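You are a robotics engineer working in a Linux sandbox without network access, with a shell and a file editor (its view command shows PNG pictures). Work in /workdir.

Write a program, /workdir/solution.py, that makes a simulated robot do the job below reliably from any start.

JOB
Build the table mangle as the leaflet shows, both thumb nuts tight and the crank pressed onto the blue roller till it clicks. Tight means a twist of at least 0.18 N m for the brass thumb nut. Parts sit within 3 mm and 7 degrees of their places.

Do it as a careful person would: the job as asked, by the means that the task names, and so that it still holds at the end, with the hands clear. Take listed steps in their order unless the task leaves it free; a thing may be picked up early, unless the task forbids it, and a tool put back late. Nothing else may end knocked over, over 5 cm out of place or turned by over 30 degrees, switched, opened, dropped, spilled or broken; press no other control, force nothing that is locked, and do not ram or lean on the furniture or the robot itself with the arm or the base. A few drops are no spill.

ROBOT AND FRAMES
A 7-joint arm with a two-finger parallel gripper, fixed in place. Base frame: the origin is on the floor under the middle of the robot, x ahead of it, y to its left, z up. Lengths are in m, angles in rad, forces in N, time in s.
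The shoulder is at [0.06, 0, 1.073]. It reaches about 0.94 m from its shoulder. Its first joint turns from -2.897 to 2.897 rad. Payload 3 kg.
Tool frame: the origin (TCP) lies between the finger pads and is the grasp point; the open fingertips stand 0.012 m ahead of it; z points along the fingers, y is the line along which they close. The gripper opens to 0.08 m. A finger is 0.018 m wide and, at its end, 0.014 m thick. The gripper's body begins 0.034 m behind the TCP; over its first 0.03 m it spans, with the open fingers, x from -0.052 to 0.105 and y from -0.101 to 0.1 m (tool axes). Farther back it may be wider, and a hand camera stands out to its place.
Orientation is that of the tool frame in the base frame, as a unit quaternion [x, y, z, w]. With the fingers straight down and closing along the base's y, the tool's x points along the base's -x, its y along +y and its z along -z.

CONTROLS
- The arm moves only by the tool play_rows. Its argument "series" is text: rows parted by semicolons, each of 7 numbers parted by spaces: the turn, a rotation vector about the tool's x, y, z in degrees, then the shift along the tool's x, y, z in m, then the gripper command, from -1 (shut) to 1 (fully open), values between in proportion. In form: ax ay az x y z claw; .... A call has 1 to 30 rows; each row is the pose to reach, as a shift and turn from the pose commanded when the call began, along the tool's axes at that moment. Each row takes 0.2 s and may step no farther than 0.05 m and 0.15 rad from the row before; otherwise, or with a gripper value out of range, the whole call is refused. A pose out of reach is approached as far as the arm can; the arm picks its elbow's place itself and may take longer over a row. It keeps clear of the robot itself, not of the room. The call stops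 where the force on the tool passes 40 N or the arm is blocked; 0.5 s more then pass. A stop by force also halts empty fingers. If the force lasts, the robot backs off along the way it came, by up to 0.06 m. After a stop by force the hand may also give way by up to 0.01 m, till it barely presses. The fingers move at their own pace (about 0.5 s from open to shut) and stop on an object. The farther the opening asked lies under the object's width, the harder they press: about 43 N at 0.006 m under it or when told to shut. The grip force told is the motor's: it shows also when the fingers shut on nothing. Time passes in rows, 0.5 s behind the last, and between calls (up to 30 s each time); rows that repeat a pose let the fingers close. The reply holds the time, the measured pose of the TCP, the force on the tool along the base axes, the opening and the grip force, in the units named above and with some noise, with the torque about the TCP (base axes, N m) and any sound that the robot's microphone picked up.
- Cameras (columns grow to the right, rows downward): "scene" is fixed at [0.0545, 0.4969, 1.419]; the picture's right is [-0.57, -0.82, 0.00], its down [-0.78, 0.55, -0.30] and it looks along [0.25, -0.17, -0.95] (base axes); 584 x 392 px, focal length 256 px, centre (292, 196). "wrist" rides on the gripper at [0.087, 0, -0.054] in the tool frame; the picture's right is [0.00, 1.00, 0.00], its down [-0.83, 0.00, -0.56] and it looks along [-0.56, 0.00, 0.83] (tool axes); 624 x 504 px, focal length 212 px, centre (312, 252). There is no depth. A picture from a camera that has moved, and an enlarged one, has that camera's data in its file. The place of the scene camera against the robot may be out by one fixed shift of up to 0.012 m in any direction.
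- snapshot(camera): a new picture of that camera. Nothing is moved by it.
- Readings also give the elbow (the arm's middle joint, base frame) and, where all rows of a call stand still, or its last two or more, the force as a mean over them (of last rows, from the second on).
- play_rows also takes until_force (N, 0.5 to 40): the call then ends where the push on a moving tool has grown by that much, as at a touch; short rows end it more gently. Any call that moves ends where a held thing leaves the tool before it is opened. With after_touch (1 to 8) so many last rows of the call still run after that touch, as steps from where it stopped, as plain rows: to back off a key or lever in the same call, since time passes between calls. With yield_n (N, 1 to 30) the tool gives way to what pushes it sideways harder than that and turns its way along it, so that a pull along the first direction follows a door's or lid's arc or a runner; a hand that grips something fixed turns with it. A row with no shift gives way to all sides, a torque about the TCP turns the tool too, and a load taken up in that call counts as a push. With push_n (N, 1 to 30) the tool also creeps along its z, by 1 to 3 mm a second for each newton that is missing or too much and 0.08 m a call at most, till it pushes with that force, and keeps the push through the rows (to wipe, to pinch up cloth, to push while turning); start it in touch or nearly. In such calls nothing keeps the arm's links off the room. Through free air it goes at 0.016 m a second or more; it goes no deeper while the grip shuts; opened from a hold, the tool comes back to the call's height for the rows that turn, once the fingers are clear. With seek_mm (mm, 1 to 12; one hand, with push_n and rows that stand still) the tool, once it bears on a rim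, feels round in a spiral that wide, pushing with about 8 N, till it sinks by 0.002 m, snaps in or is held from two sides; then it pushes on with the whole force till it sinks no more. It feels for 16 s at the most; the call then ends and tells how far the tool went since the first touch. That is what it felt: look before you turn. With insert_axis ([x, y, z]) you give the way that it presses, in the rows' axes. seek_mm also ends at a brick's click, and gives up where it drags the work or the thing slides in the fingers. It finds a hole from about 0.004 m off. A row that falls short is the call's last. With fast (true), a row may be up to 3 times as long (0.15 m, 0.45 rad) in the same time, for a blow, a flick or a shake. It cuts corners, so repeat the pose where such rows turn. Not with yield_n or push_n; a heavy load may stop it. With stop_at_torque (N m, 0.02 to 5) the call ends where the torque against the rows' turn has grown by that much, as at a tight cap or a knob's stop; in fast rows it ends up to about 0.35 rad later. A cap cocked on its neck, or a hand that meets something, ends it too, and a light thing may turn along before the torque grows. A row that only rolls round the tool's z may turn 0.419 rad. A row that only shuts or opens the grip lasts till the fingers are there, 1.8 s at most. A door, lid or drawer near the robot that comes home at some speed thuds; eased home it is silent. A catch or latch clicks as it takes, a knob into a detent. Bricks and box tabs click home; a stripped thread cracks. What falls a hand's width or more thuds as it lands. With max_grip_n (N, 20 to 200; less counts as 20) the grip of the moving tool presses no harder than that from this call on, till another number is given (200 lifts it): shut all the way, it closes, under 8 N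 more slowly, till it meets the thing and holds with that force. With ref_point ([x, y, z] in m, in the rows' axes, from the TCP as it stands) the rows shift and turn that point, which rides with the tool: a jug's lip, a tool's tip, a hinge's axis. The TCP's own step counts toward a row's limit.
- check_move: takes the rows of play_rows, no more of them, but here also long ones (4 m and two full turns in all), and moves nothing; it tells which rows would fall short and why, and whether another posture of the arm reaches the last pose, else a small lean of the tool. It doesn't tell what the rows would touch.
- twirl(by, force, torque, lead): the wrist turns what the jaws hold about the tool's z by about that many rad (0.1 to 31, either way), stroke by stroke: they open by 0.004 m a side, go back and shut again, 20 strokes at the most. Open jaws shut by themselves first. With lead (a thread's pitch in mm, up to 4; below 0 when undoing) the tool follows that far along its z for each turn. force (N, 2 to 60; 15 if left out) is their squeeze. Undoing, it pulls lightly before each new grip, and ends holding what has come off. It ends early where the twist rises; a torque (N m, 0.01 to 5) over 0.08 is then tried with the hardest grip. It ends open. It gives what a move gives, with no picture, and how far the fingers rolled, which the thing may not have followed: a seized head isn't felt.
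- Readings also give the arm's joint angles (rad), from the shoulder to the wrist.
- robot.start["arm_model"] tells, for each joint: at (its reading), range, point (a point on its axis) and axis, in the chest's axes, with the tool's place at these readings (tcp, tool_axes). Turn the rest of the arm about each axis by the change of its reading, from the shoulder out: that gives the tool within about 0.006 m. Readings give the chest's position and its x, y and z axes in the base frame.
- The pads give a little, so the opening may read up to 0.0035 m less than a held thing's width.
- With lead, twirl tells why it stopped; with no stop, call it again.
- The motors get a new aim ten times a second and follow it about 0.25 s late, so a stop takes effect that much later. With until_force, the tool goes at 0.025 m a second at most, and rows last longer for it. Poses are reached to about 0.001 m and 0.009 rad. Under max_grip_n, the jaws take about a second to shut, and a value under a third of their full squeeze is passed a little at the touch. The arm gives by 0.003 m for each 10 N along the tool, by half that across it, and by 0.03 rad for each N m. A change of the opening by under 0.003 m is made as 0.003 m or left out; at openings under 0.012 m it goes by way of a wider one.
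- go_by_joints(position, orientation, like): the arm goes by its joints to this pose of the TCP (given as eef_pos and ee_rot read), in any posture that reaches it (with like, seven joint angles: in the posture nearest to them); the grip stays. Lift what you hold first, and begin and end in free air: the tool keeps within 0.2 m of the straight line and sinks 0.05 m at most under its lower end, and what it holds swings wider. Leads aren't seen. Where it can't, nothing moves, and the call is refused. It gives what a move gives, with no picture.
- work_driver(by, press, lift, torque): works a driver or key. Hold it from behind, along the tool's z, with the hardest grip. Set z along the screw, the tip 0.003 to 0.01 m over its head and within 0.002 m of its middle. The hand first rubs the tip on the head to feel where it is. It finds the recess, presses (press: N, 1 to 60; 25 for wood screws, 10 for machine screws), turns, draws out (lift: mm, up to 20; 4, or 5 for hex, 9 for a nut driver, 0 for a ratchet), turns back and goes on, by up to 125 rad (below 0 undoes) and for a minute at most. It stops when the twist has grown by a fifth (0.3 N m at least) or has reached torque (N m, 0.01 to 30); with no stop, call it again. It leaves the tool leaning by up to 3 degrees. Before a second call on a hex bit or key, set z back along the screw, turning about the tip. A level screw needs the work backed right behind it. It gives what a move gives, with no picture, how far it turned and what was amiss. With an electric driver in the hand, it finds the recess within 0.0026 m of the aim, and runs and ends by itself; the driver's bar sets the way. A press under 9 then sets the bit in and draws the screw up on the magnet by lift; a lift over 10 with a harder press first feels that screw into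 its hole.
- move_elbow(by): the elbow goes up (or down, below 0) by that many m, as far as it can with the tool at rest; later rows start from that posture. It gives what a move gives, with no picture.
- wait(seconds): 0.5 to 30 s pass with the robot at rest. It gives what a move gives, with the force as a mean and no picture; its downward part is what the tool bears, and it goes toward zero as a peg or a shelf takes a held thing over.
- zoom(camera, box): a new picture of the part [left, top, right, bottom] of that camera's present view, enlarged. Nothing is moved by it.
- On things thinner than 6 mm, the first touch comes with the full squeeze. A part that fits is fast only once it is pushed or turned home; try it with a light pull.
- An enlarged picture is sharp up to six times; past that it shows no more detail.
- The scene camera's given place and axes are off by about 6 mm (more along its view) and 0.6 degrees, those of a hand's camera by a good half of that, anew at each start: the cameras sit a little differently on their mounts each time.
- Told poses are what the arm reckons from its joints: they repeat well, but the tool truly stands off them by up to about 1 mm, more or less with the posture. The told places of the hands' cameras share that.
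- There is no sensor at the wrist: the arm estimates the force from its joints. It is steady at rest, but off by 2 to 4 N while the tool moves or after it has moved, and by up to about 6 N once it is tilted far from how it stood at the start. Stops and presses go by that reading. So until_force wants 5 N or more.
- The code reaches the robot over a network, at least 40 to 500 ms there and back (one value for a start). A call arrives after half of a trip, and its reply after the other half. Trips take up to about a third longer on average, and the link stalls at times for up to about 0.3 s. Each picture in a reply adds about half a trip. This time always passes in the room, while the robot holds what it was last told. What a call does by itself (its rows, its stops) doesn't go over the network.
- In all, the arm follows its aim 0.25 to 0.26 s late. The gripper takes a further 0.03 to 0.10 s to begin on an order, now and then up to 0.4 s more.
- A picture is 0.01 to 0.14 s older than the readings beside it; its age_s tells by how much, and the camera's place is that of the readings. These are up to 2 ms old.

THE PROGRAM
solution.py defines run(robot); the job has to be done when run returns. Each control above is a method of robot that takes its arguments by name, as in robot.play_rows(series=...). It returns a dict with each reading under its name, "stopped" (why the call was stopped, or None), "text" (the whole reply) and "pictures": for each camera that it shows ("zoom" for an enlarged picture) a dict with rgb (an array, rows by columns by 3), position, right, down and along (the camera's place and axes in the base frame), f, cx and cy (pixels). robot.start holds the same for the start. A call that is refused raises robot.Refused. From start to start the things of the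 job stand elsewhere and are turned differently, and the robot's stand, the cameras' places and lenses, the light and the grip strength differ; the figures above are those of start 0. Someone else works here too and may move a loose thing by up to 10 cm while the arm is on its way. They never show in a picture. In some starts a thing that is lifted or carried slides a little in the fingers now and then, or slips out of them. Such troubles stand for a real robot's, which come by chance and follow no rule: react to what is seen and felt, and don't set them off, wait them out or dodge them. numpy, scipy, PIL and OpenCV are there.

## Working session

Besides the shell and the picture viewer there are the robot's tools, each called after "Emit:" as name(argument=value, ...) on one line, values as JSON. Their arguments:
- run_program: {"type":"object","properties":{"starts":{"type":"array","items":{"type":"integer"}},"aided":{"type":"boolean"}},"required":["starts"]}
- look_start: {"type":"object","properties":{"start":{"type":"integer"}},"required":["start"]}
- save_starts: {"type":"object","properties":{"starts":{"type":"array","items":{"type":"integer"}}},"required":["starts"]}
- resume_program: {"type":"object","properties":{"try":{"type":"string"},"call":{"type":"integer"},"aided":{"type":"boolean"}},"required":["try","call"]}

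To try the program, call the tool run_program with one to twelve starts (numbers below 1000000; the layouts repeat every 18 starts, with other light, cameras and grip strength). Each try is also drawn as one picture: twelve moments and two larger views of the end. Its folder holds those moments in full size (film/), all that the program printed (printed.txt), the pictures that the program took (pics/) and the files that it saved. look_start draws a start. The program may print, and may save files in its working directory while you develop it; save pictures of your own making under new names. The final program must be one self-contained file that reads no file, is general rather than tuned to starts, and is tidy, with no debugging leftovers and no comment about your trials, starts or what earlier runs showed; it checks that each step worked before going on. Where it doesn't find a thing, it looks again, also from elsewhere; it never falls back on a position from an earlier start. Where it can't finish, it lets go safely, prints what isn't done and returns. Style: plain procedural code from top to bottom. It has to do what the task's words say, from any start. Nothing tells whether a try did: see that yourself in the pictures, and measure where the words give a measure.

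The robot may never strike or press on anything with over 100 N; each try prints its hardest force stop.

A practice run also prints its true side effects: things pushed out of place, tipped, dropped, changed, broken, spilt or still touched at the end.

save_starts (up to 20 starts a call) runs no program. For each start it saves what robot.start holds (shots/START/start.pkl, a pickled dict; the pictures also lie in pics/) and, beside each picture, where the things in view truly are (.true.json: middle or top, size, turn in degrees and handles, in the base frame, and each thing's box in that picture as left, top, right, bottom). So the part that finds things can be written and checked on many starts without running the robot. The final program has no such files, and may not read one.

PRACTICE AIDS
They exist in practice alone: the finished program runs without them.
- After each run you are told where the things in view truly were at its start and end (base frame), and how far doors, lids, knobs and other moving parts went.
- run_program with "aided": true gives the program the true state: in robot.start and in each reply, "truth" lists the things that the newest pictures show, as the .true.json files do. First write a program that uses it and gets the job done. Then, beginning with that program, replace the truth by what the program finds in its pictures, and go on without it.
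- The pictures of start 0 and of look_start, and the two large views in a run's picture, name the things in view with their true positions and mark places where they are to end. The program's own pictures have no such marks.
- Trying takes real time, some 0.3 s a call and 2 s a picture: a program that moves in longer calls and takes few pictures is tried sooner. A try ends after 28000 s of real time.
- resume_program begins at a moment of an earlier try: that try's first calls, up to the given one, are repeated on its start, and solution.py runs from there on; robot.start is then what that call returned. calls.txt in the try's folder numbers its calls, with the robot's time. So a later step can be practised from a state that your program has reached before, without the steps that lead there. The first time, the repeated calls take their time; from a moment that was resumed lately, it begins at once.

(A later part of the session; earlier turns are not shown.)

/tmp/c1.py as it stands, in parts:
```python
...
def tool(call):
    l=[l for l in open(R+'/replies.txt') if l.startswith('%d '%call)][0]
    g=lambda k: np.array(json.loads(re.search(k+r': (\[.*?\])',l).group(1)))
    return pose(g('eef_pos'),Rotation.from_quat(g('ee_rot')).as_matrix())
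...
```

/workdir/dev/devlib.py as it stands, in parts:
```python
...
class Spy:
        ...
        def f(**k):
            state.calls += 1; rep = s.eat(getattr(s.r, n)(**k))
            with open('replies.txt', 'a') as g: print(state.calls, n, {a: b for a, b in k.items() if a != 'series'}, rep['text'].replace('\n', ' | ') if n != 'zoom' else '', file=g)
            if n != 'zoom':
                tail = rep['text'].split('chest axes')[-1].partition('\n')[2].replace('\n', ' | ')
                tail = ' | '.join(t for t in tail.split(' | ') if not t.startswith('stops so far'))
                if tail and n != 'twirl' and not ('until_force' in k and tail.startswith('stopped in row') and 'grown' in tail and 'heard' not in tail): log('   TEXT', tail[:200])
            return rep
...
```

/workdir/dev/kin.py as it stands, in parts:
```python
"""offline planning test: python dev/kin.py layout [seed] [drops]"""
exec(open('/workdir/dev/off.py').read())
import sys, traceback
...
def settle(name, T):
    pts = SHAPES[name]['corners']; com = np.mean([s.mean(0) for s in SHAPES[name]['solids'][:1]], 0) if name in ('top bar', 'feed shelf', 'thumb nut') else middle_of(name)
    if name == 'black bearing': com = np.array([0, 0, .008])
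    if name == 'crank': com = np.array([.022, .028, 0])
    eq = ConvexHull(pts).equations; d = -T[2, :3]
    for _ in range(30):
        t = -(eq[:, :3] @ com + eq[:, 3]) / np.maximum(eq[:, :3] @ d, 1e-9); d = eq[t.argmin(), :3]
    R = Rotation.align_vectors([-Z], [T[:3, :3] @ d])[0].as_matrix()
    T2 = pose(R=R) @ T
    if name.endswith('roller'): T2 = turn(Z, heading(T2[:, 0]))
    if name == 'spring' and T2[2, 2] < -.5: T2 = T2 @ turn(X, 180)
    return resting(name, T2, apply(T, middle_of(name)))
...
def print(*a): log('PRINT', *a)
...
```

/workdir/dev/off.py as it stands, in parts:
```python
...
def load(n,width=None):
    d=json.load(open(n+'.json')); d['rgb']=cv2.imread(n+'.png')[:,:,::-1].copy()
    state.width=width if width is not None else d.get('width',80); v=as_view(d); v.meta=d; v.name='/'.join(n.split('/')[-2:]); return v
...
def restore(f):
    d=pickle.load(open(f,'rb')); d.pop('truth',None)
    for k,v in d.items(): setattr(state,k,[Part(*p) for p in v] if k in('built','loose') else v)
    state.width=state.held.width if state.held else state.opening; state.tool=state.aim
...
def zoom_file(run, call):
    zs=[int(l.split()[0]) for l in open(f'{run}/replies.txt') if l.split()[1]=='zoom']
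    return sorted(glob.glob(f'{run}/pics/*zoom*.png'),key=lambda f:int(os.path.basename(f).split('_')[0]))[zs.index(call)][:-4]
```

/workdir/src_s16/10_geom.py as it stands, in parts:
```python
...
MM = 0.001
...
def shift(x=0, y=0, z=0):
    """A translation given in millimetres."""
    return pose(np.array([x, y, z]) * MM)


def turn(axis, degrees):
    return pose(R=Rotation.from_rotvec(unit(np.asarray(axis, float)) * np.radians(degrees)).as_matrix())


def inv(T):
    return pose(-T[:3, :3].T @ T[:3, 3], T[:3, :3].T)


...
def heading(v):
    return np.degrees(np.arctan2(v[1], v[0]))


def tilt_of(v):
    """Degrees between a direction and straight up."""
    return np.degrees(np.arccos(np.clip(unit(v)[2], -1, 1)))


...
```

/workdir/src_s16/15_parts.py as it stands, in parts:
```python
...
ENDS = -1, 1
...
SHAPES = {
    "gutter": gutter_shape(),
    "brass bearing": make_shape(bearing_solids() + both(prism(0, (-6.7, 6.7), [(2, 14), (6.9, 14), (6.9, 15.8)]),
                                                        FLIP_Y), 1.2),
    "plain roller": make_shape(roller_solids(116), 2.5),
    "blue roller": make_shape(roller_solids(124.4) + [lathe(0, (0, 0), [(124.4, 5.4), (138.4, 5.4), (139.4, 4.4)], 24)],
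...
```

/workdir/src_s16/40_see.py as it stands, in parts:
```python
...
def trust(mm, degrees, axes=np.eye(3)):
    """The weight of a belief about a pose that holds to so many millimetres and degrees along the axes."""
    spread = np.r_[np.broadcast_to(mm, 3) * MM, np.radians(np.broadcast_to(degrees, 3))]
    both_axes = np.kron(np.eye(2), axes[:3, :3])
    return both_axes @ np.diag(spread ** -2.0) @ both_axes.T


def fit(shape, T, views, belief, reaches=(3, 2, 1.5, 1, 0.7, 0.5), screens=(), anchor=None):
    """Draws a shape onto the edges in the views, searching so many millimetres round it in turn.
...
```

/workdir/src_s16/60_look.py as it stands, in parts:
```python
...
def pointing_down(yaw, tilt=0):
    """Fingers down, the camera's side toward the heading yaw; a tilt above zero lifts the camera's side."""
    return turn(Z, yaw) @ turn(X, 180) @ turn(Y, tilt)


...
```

View /workdir/dev/t.png

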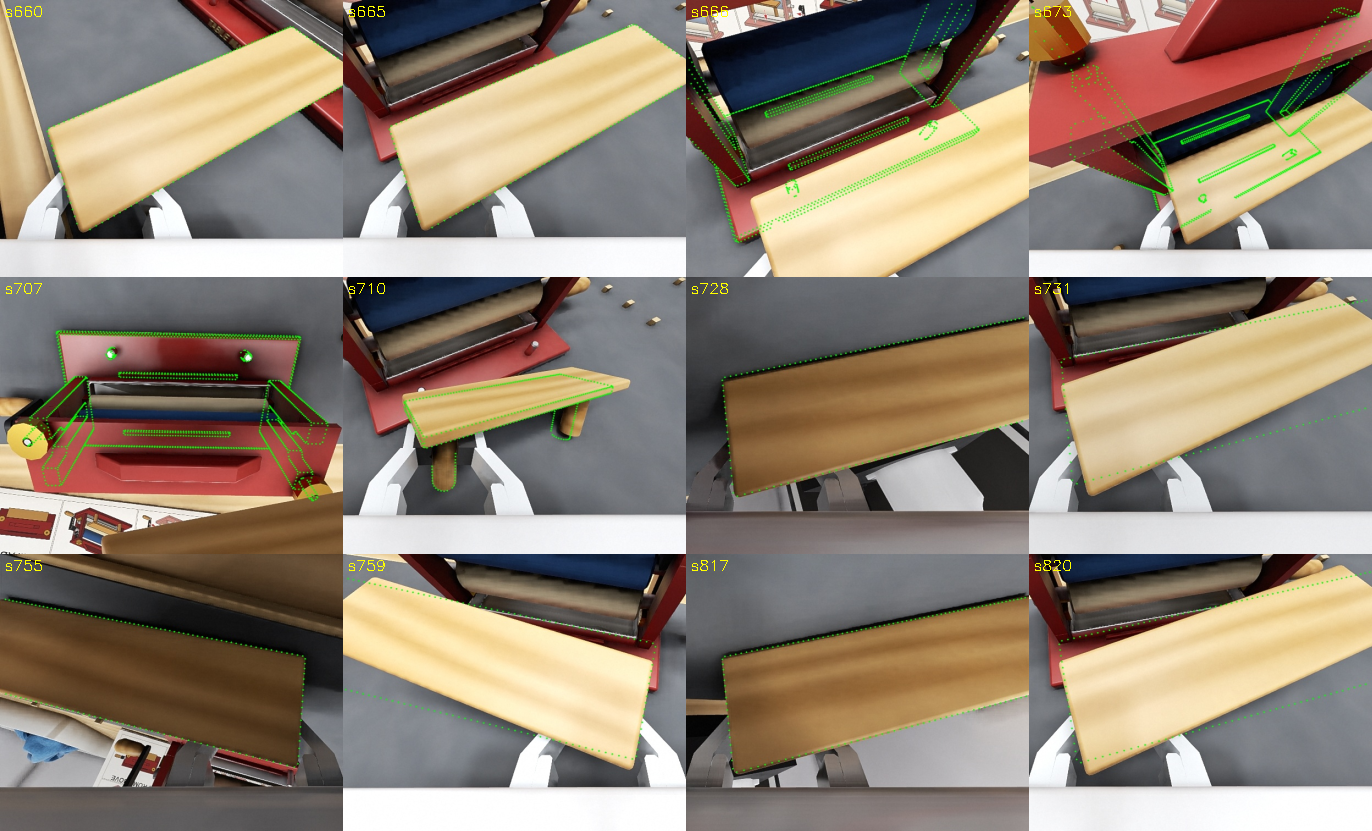

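```bash
cd /workdir && for d in runs/0[345]*_start*; do grep -A12 -E "grip feed shelf \[ ?-?65" $d/log.txt 2>/dev/null | grep -E "grip feed|gripped w|in hand" | sed -E 's/^\[[0-9]*\] //; s/grip feed shelf/\n/; s/ F \[.*//; s/in hand ([0-9.\/]*) w ([0-9.]*).*/\1:\2/' | tr '\n' ' ' | sed -E 's/ +/ /g; s/ \[ ?(-?65)/\n[\1/g' | sed "s|^|$(basename $d) |"; echo; done | grep 65 | grep -v "29\.\]" | cut -c1-150; echo; for d in runs/05*_start*; do grep -A8 -E "grip feed shelf \[.*29" $d/log.txt | grep -E "gripped w" | sed -E 's/.*w ([0-9.]*).*/\1/' | tr '\n' ' '; done
cat > dev/sh3.py <<'E'
exec(open('/workdir/dev/off.py').read())
R='runs/055_start151'
zs=[int(l.split()[0]) for l in open(R+'/replies.txt') if len(l.split())>1 and l.split()[1]=='zoom']
fs=sorted(glob.glob(R+'/pics/*zoom*.png'),key=lambda f:int(os.path.basename(f).split('_')[0]))
restore(R+'/cp650.pkl'); print(len(zs),len(fs)); fs=fs[-len(zs):]
ims=[]
for call,end in (660,-1),(665,-1),(728,1),(731,1),(735,1),(755,-1),(759,-1),(817,1),(820,1):
    v=load(fs[zs.index(call)][:-4],14.3); shape=SHAPES['feed shelf']; gs=[]
    for e in ENDS:
      for yaw in range(0,46,3):
        for z in 27,29:
            gs.append((e,v.tool@inv(shift(e*65,0,z)@turn(Z,e*yaw)@shift(y=-6)@pointing_down(90,62))))
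    fits=[(fit(shape,T,[v],trust(1.5,2),(3,2,1.5,1,.7,.5)),e) for e,T in gs]
    (T,s,_),e=max(fits,key=lambda f:f[0][1]); H=inv(T)@v.tool
    print(call,'%.2f'%s,e,'tcp',H[:3,3]/MM,'yaw %.1f'%heading(H[:,1]*np.sign(H[0,1])),'slope %.1f'%(90-tilt_of(H[:3,1])),'tilt %.1f'%tilt_of(-H[:3,2]))
E
python dev/sh3.py
```

```text
038_start98 [-65 0 25] [1. 0. 0.] tilt -25 30
038_start98 [65 0 25] [1. 0. 0.] tilt -25 30
038_start98 [65 0 14] [1. 0. 0.] tilt -15 30
038_start98 [-65 0 14] [1. 0. 0.] tilt -15 30 gripped w 15.4 of 16.0 0.75/0.83:15.4
040_start102 [-65 0 25] [1. 0. 0.] tilt -38 30 gripped w 16.0 of 16.0 0.68/0.77:16.0
040_start102 [65. -0. 27.] [-0.98 0.21 0. ] tilt -12 30 gripped w 15.0 of 16.0 0.83/0.96:15.0 0.59/0.96:15.0 
042_start126 [65 0 25] [1. 0. 0.] tilt -38 30 gripped w 16.0 of 16.0 0.64/0.77:16.0
042_start126 [65. -0. 27.] [-0.98 0.21 0. ] tilt -13 30 gripped w 14.9 of 16.0 0.57/0.95:14.9 0.65/0.95:14.9 
042_start132 [65. -0. 27.] [-0.98 0.21 0. ] tilt 62 30 gripped w 14.8 of 16.0 0.92/0.92:14.8 0.11/0.23:14.4 0.11/0.40:14.4
042_start132 [65. -0. 26.] [-1. 0. 0.] tilt -21 24 gripped w 15.2 of 16.0 0.92/0.93:15.2 0.96/0.95:15.2 
049_start1065 
049_start133 [-65. 0. 27.] [ 0.98 -0.21 0. ] tilt 62 30 gripped w 15.0 of 16.0 0.96/0.96:15.0 0.96/0.96:15.0 
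051_start143 [65 0 25] [1. 0. 0.] tilt 0 30 gripped w 15.1 of 16.0 0.86/0.86:15.1
051_start143 [65. -0. 27.] [-0.98 0.21 0. ] tilt -12 30 gripped w 15.1 of 16.0 0.66/0.96:15.1 0.13/0.17:14.4 0.13/0.39:14.4 0.17/0.40:14.4
051_start143 [65. -0. 27.] [-0.98 0.21 0. ] tilt -12 30 gripped w 15.1 of 16.0 0.67/0.96:15.1 0.50/0.96:15.1 
053_start150 [65. -0. 27.] [-0.98 0.21 0. ] tilt 62 30 gripped w 14.8 of 16.0 0.91/0.92:14.8 0.96/0.97:14.8 
055_start151 [65. -0. 27.] [-0.98 0.21 0. ] tilt -12 30 gripped w 14.9 of 16.0 0.86/0.96:14.9 0.12/0.23:14.3 0.12/0.36:14.3 0.28/0.46:14.3
055_start151 [-65. 0. 27.] [-0.98 -0.21 0. ] tilt -12 24 gripped w 14.8 of 16.0 0.96/0.96:14.8 0.09/0.22:14.3 0.09/0.46:14.3
055_start151 [65 0 25] [1. 0. 0.] tilt -25 30 gripped w 16.0 of 16.0 0.81/0.84:16.0
055_start151 [65. -0. 27.] [-0.98 0.21 0. ] tilt -12 30 gripped w 14.9 of 16.0 0.94/0.96:14.9 0.07/0.19:14.3 0.07/0.33:14.3 

14.5 14.4 14.2 14.3 14.2 14.4 14.3 14.4 14.3 14.4 14.3 14.4 14.4 14.3 14.6 14.3 14.2 14.4 14.4 14.3 14.5 14.5 14.2 14.5 14.4 111 112
660 0.97 -1 tcp [-67.32  -4.61  29.19] yaw -24.5 slope -0.1 tilt 62.2
665 0.96 -1 tcp [-67.32  -4.18  28.76] yaw -24.4 slope -0.6 tilt 63.3
728 0.95 -1 tcp [-66.    -5.14  27.76] yaw -12.2 slope 0.5 tilt 61.6
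731 0.97 -1 tcp [-67.55  -6.23  25.92] yaw -21.1 slope -0.1 tilt 64.1
735 0.97 -1 tcp [-67.55  -6.23  25.93] yaw -21.1 slope -0.1 tilt 64.2
755 0.82 1 tcp [66.81 -5.96 24.64] yaw 12.0 slope -0.6 tilt 61.6
759 0.96 1 tcp [67.71 -7.39 26.65] yaw 19.0 slope 0.5 tilt 61.8
817 0.94 -1 tcp [-66.05  -5.77  28.05] yaw -11.9 slope 0.5 tilt 61.1
820 0.96 -1 tcp [-67.51  -6.01  26.87] yaw -20.5 slope -0.3 tilt 61.3
```

```bash
cd /workdir && wc -l src/*.py && cat src/70_grip.py
```

```text
    26 src/00_head.py
   178 src/10_geom.py
   122 src/15_parts.py
    79 src/20_kin.py
   128 src/30_move.py
   169 src/40_see.py
    69 src/45_frame.py
   268 src/50_find.py
   209 src/55_room.py
   123 src/60_look.py
   210 src/65_survey.py
   399 src/70_grip.py
   441 src/80_build.py
  2421 total

# ---------------------------------------------------------------- taking hold of parts and putting them down

HOVER = 38
STAND_OFF = 10
CRANK_HANDLE = 48, 58, 0


def around(count):
    return [turn(Z, 180 * k / count)[:3, 0] for k in range(count)]


def grip_spots(part):
    """Where a part can be gripped from above: (point, line of closing, width, tilts of the tool, cost)."""
    name = part.name
    slight, wide = (0, 8, 16, -8, -16, 26), (0, 10, -10, 15, -15, 25, -25, -30, 35, 46)
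    if name == "gutter":
        if part.T[2, 2] < 0:
            return [((x, 0, 4), Y, 55.4, wide, 0) for x in (60, -60, 80, -80)]
        return ([((x, 0, 20), Y, 55.4, slight, abs(x) / 10) for x in (0, 20, -20, 39, -39, 47, -47)]
                + [((x, s * 26.5, 17), Y, 3, slight, 20) for s in ENDS for x in (0, 39, -39)]
                + [((s * 90.5, y, 17), X, 3, wide, 20 + abs(y) / 4) for s in ENDS for y in (0, 12, -12)])
    if name.endswith("roller"):
        return [((x, 0, 0), Y, 38, slight, abs(x) / 5) for x in (0, 12, -12, 22, -22, 31, -31, 47, -47)]
    if name == "top bar":
        return ([((x, 0, 22.5), Y, 13.8, slight, abs(x) / 5) for x in (0, 12, -12, 22, -22, 31, -31)]
                + [((x, 0, 4), Y, 58, slight, 30 + abs(x) / 5) for x in (0, 40, -40)]
                + [((x, s * 24, 4), Z, 7.8, slight, 30 + abs(x) / 5) for s in ENDS for x in (0, 40, -40)])
    if name.endswith("bearing"):
        peg = [((0, 0, 28.7), X, 9, (0, 10, -10, 15, -15), 0)] if name == "black bearing" else []
        return peg + [((0, y, 7), X, 23, wide, abs(y)) for y in (0, 3, -3)] + [((0, 0, 7), Y, 27.8, wide, 12)]
    if name == "spring":
        return [((0, 0, z), axis, 17.2, wide, cost) for z, cost in ((21, 3), (18, 0), (12, 10)) for axis in around(8)]
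    if name == "thumb nut":
        return [((0, 0, 10.5), turn(Z, 15)[:3, :3] @ axis, 25, wide, 0) for axis in around(6)]
    if name == "crank":
        return [((x, 0, 0), Y, 22, tilts, 5 - x + cost) for x in (1, 3, 5)
                for tilts, cost in (((-16, -22, -28), 0), ((0, 16, 22, 28), 25))] + [(CRANK_HANDLE, Y, 18.7, wide, 60)]
    if lean_of(name, part.T) < 30:
        return [((x, 0, 53), Y, 43.8, slight, abs(x) / 5) for x in (0, 30, -30)]
    return [((s * 65, 0, z), X, 16, wide + (-38,), abs(z - 25) / 2) for s in ENDS for z in (25, 14, 8)]


def squared_up(held, point, axis):
    """How a part lies in the hand once the jaws have closed on it along an axis through a point."""
    across = held[:3, :3] @ axis
    spot = apply(held, np.array(point) * MM)
    straight = Rotation.align_vectors([Y * np.sign(across[1])], [across])[0].as_matrix()
    return pose(spot * [1, 0, 1], straight) @ pose(-spot) @ held


def grip_at(part, tool, point, axis, width, cost, back=Z):
    return SimpleNamespace(tool=tool, point=point, axis=axis, width=width, cost=cost, back=back,
                           held=squared_up(inv(tool) @ part.T, point, axis))


def within_reach(grips):
    """Those grips that the arm reaches, the plainest first. A grip that has failed twice is left out."""
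    if not grips:
        return []
    joints, margins = reach_margins([(grip.tool, raised(grip.tool, HOVER), pose(grip.back * HOVER * MM) @ grip.tool)
                                     for grip in grips])
    margins = margins.reshape(-1, 3).min(1)
    for grip, q, margin in zip(grips, joints[::3], margins):
        grip.cost += abs(q[6] - 0.8) + 30 * max(0, 0.2 - margin)
        alike = [T for T in state.failed if distance(grip.tool, T)[0] < 6 and abs(grip.tool[:3, 1] @ T[:3, 1]) > 0.95]
        failures = sum(distance(grip.tool, T)[1] < 12 for T in alike)
        grip.cost += 30 * (len(alike) + failures) if margin > 0.08 and failures < 2 else np.inf
    return sorted((grip for grip in grips if grip.cost < np.inf), key=lambda grip: grip.cost)


def too_low(tool, opening):
    """By how many millimetres the tool has to rise for the fingertips to keep off the ground."""
    tips = apply(tool, hand_shapes(round(opening))[0]["corners"])
    return max(0, (ground_at(tips, 2) - tips[:, 2]).max() / MM + 2.3)


def top_grips(part):
    """Ways to take a part from above as it lies. The hand may go some way with a slope of the line of closing,
    and may roll a little round a roller. The gutter is best measured with the camera over its nearer end."""
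    grips = []
    for point, axis, width, tilts, cost in grip_spots(part):
        across = part.T[:3, :3] @ axis
        slope = 90 - tilt_of(across)
        rolls = (0, 4, -4) if part.name.endswith("roller") else {0, np.clip(slope, -20, 20) * (abs(slope) > 8)}
        if part.name == "spring":
            rolls, tilts = (0,) * int(abs(slope) < 12), (0,) if lean_of(part.name, part.T) < 5 and point[2] > 12 else tilts
        for roll, tilt, side in product(rolls, tilts, (90, -90)):
            if abs(slope - roll) < np.degrees(np.arcsin(min(0.55, 13 / width))):
                upright = pose(apply(part.T, np.array(point) * MM)) @ turn(np.cross(across, Z), roll)
                tool = upright @ pointing_down(heading(across) + side, tilt)
                rise = too_low(tool, width + (24 if roll else 6))
                awkward = cost + abs(tilt) / 4 + abs(roll) / 2 + abs(slope - roll) / 3 + 4 * max(0, rise - 10)
                if part.name == "gutter" and (part.T[:3, :3] @ point) @ tool[:3, 0] < 0:
                    awkward += 8
                back = -tool[:3, 2] if part.name == "feed shelf" else upright[:3, 2]
                grips.append(grip_at(part, raised(tool, rise), point, axis, width, awkward, back))
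    return within_reach(grips)


def leg_grips(shelf):
    """Ways to take the feed shelf by a leg, from the side: in its place the rollers leave no room above it.
    It goes in best with the hand well aslant, and one that stands on the board can be set down to suit that."""
    stands = lies_flat(shelf) and not within(centre_of(shelf), state.frame, BASE_SPAN)
    grips = []
    for side, end, (yaw, z) in product(TWO_WAYS, ENDS, ((25, 29), (12, 27), (0, 26))[:1 if stands else 3]):
        leg = side @ shift(end * 65, 0, z)
        held_at = leg @ turn(Z, end * yaw) @ shift(y=-6) @ pointing_down(90, 62)
        tool = shelf.T @ held_at
        if tilt_of(-tool[:3, 2]) < 68 and not too_low(tool, 36):
            grips.append(grip_at(shelf, tool, leg[:3, 3] / MM, held_at[:3, 1], 16, 25 - yaw, -tool[:3, 2]))
    return within_reach(grips)


def pick_room(part, grip):
    """Sets how far the jaws open for a grip, and gives the hand's clearance on the way in to it.
    A grip from which the part does not show well counts as tighter."""
    tools = [pose(grip.back * mm * MM) @ grip.tool for mm in (0, 6, 12, 21, 30, HOVER)]
    palm, options = least_room(PALM, grip.tool, placed([part])), []
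    for play in 7, 4:
        opening = grip.width + 2 * play
        own = [least_room(hand_shapes(round(opening))[1], tool, placed([part])) for tool in tools]
        around_it = [hand_room(tool, opening, part) for tool in tools[:1] + tools[2::3]]
        options.append((min(play, palm, *around_it, 0.6 + 1.2 * min(own[1:])) * (own[0] >= 0), opening))
    room, grip.opening = max(options)
    if room < 1:
        return 0
    if least_room(hand_shapes(round(grip.width))[1], grip.tool, standing(part)) < 0.5 or not approachable(tools[-1]):
        return 0
    return max(min(room, 2), room - 8 * (1 - in_sight(some_points(part), grip.tool, part)))


def best_of(options, room_for, enough):
    """The option with the least cost, where each millimetre of room short of enough costs dearly."""
    best, least = None, np.inf
    for option in sorted(options, key=lambda option: option.cost):
        if option.cost >= least:
            break
        room = room_for(option)
        cost = option.cost + 6 * max(0, enough - room)
        if room > 1 and cost < least:
            best, least = option, cost
    return best


def seat_for(held, width, step, play=0.08, but=None):
    """The step's place, among its like turns, that leaves the hand most room and the joints some play; and that room."""
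    best = None, -1
    backs = [pose(-step.way * step.depth * share * MM) for share in (0, 0.5, 1)]
    backs += [pose((step.side * mm - step.way * STAND_OFF) * MM) @ backs[-1] for mm in (15, 30) if step.aside]
    tools = [[state.frame @ back @ seat @ inv(held) for back in backs] for seat in step.seats]
    joints, margins = reach_margins(tools)
    for seat, path, q, margin in zip(step.seats, tools, joints[::len(backs)], margins.reshape(-1, len(backs))):
        if margin.min() > play and tilt_of(-path[0][:3, 2]) < step.lean:
            room = min(hand_room(tool, width + 6, but) for tool in path)
            room = min(room, 12) * min(1, 0.5 + 2 * margin.min()) - 0.1 * abs(q[6] - 0.8)
            best = max(best, (seat, room), key=lambda option: option[1])
    return best


def plan_grip(part, step):
    """A grip in which the part can be put in its place. The crank's handle is too unsteady a hold for that."""
    def room_for(grip):
        room = pick_room(part, grip)
        return min(room + 4, seat_for(grip.held, grip.width, step, but=part)[1]) if room > 1.5 else 0

    if part.name == "feed shelf":
        return best_of(leg_grips(part), room_for, 9)
    if lean_of(part.name, part.T) < (5 if part.name in SMALL else 10):
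        return best_of([grip for grip in top_grips(part) if grip.point != CRANK_HANDLE], room_for, 9)
    return None


def way_down(name, held, width):
    """How to hold the tool to set a held part down on the origin, and what that costs: mainly the lean left over.
    The feed shelf would topple from a lean, so it is laid on its side where it cannot be stood up."""
    options = []
    for tilt, roll in product(range(-64, 65, 2), (0, 16, -16) if name == "top bar" else (0,)):
        tool = turn(X, roll) @ pointing_down(0, tilt)
        corners = apply(tool @ held, SHAPES[name]["corners"])
        tool = pose(-np.r_[apply(tool @ held, middle_of(name))[:2], corners[:, 2].min()]) @ tool
        fall = max(0, 2 - apply(tool, hand_shapes(round(width + 10))[1]["corners"])[:, 2].min() / MM,
                   3 - apply(tool, PALM["corners"])[:, 2].min() / MM)
        lean = lean_of(name, tool @ held)
        if name == "feed shelf" and lean > 5:
            lean = 15 + abs(lean - SHELF_ON_SIDE)
        options.append((lean + 4 * fall + abs(tilt) / 20, raised(tool, fall)))
    return min(options, key=lambda option: option[0])


def plan_shift(part):
    """A grip in which the part can be set down elsewhere, as upright as may be."""
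    grips = top_grips(part)
    for grip in grips:
        grip.cost += 1.5 * way_down(part.name, grip.held, grip.width)[0]
    return best_of(grips, lambda grip: pick_room(part, grip), 4)


def check_again(part):
    """A last look from close by, unless a neighbour hides the part. Sets its pose right and tells by how much,
    or forgets it where it is no longer there."""
    if in_sight(some_points(part), state.tool, part) < 0.5:
        return np.eye(4)
    view = photo(extent(part.name, part.T), 5)
    belief = trust((1.5, 1.5, 0.1 if part.name == "spring" else 0.7), (0.5, 0.5, 2))
    T, share, _ = fit(SHAPES[part.name], part.T, [view], belief, screens=standing(part))
    log('hover fit %.2f' % share, g6(T, part.T)); show(view, part.name, T)  # dev
    if share < 0.45 or distance(T, part.T)[0] > 4:
        state.loose.remove(part)
        raise Trouble("the %s is no longer where it was" % part.name)
    moved, part.T = T @ inv(part.T), T
    return moved


def look_in_hand():
    """Measures how the part lies between the fingers. Once seen there it is taken to stay so,
    unless the picture clearly shows that it has swung about the line of closing, or else that it has slid."""
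    held = state.held
    doubt = trust(0.05, 0.1) if held.seen else trust((1, 1, 0.2), (0.2, 0.2, 1))
    view = photo(extent(held.name, state.tool @ held.T), 16 if held.name in LARGE else 8)
    shape, screens = SHAPES[held.name], standing()
    free, reaches = trust((2, 0.2, 2), (0.6, 2, 0.6), view.tool), (3, 2, 1.5, 1, 0.7, 0.5)
    T, share, _ = fit(shape, view.tool @ held.T, [view], doubt, reaches[1:], screens)
    guesses = [view.tool @ turn(Y, a) @ held.T for a in ((-3, -1.5, 1.5, 3) if held.seen else (0,))]
    if held.name == "black bearing" and held.width < 12:
        guesses += [view.tool @ held.T @ turn(Z, a) for a in (-16, -12, -8, -4, 4, 8, 12, 16)]
    swung = best_fit(shape, guesses, [view], doubt, reaches[1:], screens)
    log('swung %.2f/%.2f' % (share, swung[1]), g6(inv(view.tool) @ swung[0], held.T))  # dev
    if swung[1] > share + 0.06:
        T, share, _ = swung
    for along, down, swings in ((-3, 0, 3), (0, 3), (-8, 0, 8)), (range(-10, 11, 4), (0, 4, 8, 12), range(-60, 61, 10)):
        guesses = [view.tool @ shift(x, 0, z) @ turn(Y, a) @ held.T for x in along for z in down for a in swings]
        if len(guesses) > 20:
            guesses = sorted(guesses, key=lambda guess: -fit(shape, guess, [view], free, (3, 2))[1])[:8]
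        slid = best_fit(shape, guesses, [view], free, reaches, screens)
        log('in hand %.2f/%.2f w %.1f' % (share, slid[1], state.width), g6(inv(view.tool) @ T, held.T), g6(inv(view.tool) @ slid[0], held.T))  # dev
        if slid[1] > share + 0.14:
            T, share, _ = slid
        if share > 0.55:
            break
    show(view, held.name, T)  # dev
    if share < 0.35:
        raise Trouble("the %s does not lie in the hand as it should" % held.name)
    held.T, held.seen = inv(view.tool) @ T, True


def close_on(tool, back, width):
    """Feels the open hand in to a pose and shuts it on something of that width."""
    state.way_back = back, state.aim
    move(pose(back * (HOVER - 8) * MM) @ tool, step=15)
    left = feel(tool, -back, 8, HOVER)
    if left > 5:
        state.unfound = None
        raise Trouble("the fingers met something on their way in")
    if state.reply["stopped"]:
        move(pose(back * 1.5 * MM) @ state.aim)
    opening = state.opening
    set_opening(0)
    log('gripped w %.1f of %.1f F' % (state.width, width), state.force.round(1), g6(state.tool, tool))  # dev
    if not -4 < state.width - width < 2.5:
        set_opening(opening)
        state.unfound = None
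        raise Trouble("the jaws did not close on the part as they should")


def pick(part, grip):
    log('grip', part.name, np.round(grip.point), grip.axis, 'tilt %.0f' % np.degrees(np.arcsin(grip.tool[2, 0])), grip.opening)  # dev
    state.opening = grip.opening
    state.failed.append(grip.tool)
    travel(pose(grip.back * HOVER * MM) @ grip.tool, [grip.tool, raised(grip.tool, 1.5 * HOVER)])
    close_on(check_again(part) @ grip.tool, grip.back, grip.width)
    state.failed.clear()
    state.loose.remove(part)
    state.held = SimpleNamespace(name=part.name, width=grip.width, mishaps=0, seen=False,
                                 T=squared_up(inv(state.tool) @ part.T, grip.point, grip.axis))
    state.way_back = Z, raised(state.aim, HOVER)
    if in_sight(some_points(part), state.tool) > 0.7:
        look_in_hand()
    draw_back()


def let_go(play=3):
    """Opens the jaws a little; gives the part as it was left."""
    held, state.held = state.held, None
    part = Part(held.name, state.tool @ held.T)
    set_opening(held.width + 2 * play)
    return part


def levelled(name, T):
    """A part as it comes to rest on the board when it is let go in a pose."""
    T = right_way_up(name, T)
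    rolls = (0, 180) if name == "crank" else (0, *TOPPLED.get(name, ()))
    up = min(((T @ turn(X, -roll))[:3, 2] for roll in rolls), key=tilt_of)
    R = Rotation.align_vectors([Z], [up])[0].as_matrix() if tilt_of(up) < 45 else np.eye(3)
    return resting(name, pose(R=R) @ T, apply(T, middle_of(name)))


def free_places(held):
    """Tool poses that set the held part down on a free spot of the board, the handiest first."""
    drop = way_down(held.name, held.T, held.width)[1]
    spots = apply(state.board, box(range(-350, 420, 30), range(-240, 0, 30), (0,)) * MM)
    taken = np.vstack([apply(T, shape["skin"][::5]) for shape, T in standing()])
    room = np.array([np.linalg.norm(taken[:, :2] - spot[:2], axis=1).min() / MM for spot in spots])
    tools = np.array([pose(spot) @ turn(Z, yaw) @ drop for spot in spots[room > 40] for yaw in range(0, 360, 30)])
    joints, margins = reach_margins(tools)
    costs = (np.linalg.norm(tools[:, :2, 3] - state.aim[:2, 3], axis=1) / MM / 8 + 5 * np.abs(joints[:, 6] - 0.8)
             - 100 * np.minimum(margins, 0.35) - np.repeat(np.minimum(room[room > 40], 40 + 1.3 * radius_of(held.name)), 12))
    return [tools[k] for k in np.argsort(costs) if margins[k] > 0.1]


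def spot_for(held, wanted):
    """Where to set the held part down: well out of the way to a wanted part, if there is one,
    and if it can be, so that it can be taken to its place from there."""
    step = next(step for step in STEPS if step.name == held.name)
    hand = [PALM, hand_shapes(round(held.width + 10))[1]]
    fair = []
    for tool in free_places(held):
        part = Part(held.name, levelled(held.name, tool @ held.T))
        if wanted and np.linalg.norm(some_points(part) - centre_of(wanted), axis=1).min() < 125 * MM:
            continue
        if (all(distance(tool, failed)[0] > 50 for failed in state.failed)
                and ground_at(extent(part.name, part.T)).min() == state.board[2, 3] and in_reach(raised(tool, 2 * HOVER))
                and least_room(SHAPES[part.name], part.T, standing()) > 18
                and all(least_room(shape, tool, standing()) > 10 for shape in hand) and approachable(raised(tool, 20))
                and keeps_clear(raised(tool, 160), [raised(tool, 20)], 7)):
            state.loose.append(part)
            aside = not wanted or plan_shift(wanted)
            handy = aside and plan_grip(part, step)
            state.loose.remove(part)
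            if handy:
                return tool
            if aside:
                fair.append(tool)
            if len(fair) > 40:
                break
    if not fair:
        raise Trouble("there is no free spot for the %s" % held.name)
    return fair[0]


def set_down_at(tool):
    """Lowers the held part toward a pose of the tool till it stands, and leaves it there."""
    state.way_back = Z, state.aim
    if feel(tool, -Z, 7, HOVER) > 4:
        state.unfound = None
    part = let_go(5)
    state.loose.append(Part(part.name, levelled(part.name, part.T)))
    back_out(HOVER)


def put_down(wanted=None):
    tool = spot_for(state.held, wanted)
    log('put down', state.held.name, on_board(tool[:3, 3]), 'tilt %.0f' % np.degrees(np.arcsin(tool[2, 0])), 'lean %.0f' % lean_of(state.held.name, tool @ state.held.T))  # dev
    state.failed.append(tool)
    travel(raised(tool, 20), [tool, tool @ shift(z=-HOVER)])
    state.failed.clear()
    set_down_at(tool)


def in_the_way(part):
    """A neighbour without which the part could be taken."""
    others = [other for other in state.loose if other is not part]
    for other in sorted(others, key=lambda other: np.linalg.norm(centre_of(other) - centre_of(part)))[:5]:
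        state.loose.remove(other)
        grip = plan_shift(part)
        state.loose.append(other)
        if grip and plan_shift(other):
            return other
    raise Trouble("the hand cannot get at the %s" % part.name)


def shelf_in_mind(part):
    """The feed shelf is tall and tippy: before the hand goes down near it, it is looked at. Tells whether it is there."""
    return all(locate(other) for other in list(state.loose) if other is not part and other.name == "feed shelf"
               and np.linalg.norm(centre_of(other) - centre_of(part)) < 0.32)


def fetch(step):
    """Finds a part for the step and takes it; one that lies badly, or is in the way, is first set down elsewhere."""
    for _ in range(6):
        if missing() != state.unfound or all(part.name != step.name for part in state.loose):
            survey()
        parts = [part for part in state.loose if part.name == step.name]
        if not parts:
            raise Trouble("no %s was found" % step.name)
        part = min(parts, key=lambda part: (lean_of(part.name, part.T) // 5, -on_board(centre_of(part))[0]))
        if not (locate(part) and shelf_in_mind(part)):
            continue
        if grip := plan_grip(part, step):
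            return pick(part, grip)
        wanted = None
        if not (grip := plan_shift(part)):
            wanted, part = part, in_the_way(part)
            grip = locate(part) and plan_shift(part)
        if grip:
            pick(part, grip)
            put_down(wanted)
    raise Trouble("the %s could not be laid handy" % step.name)
```

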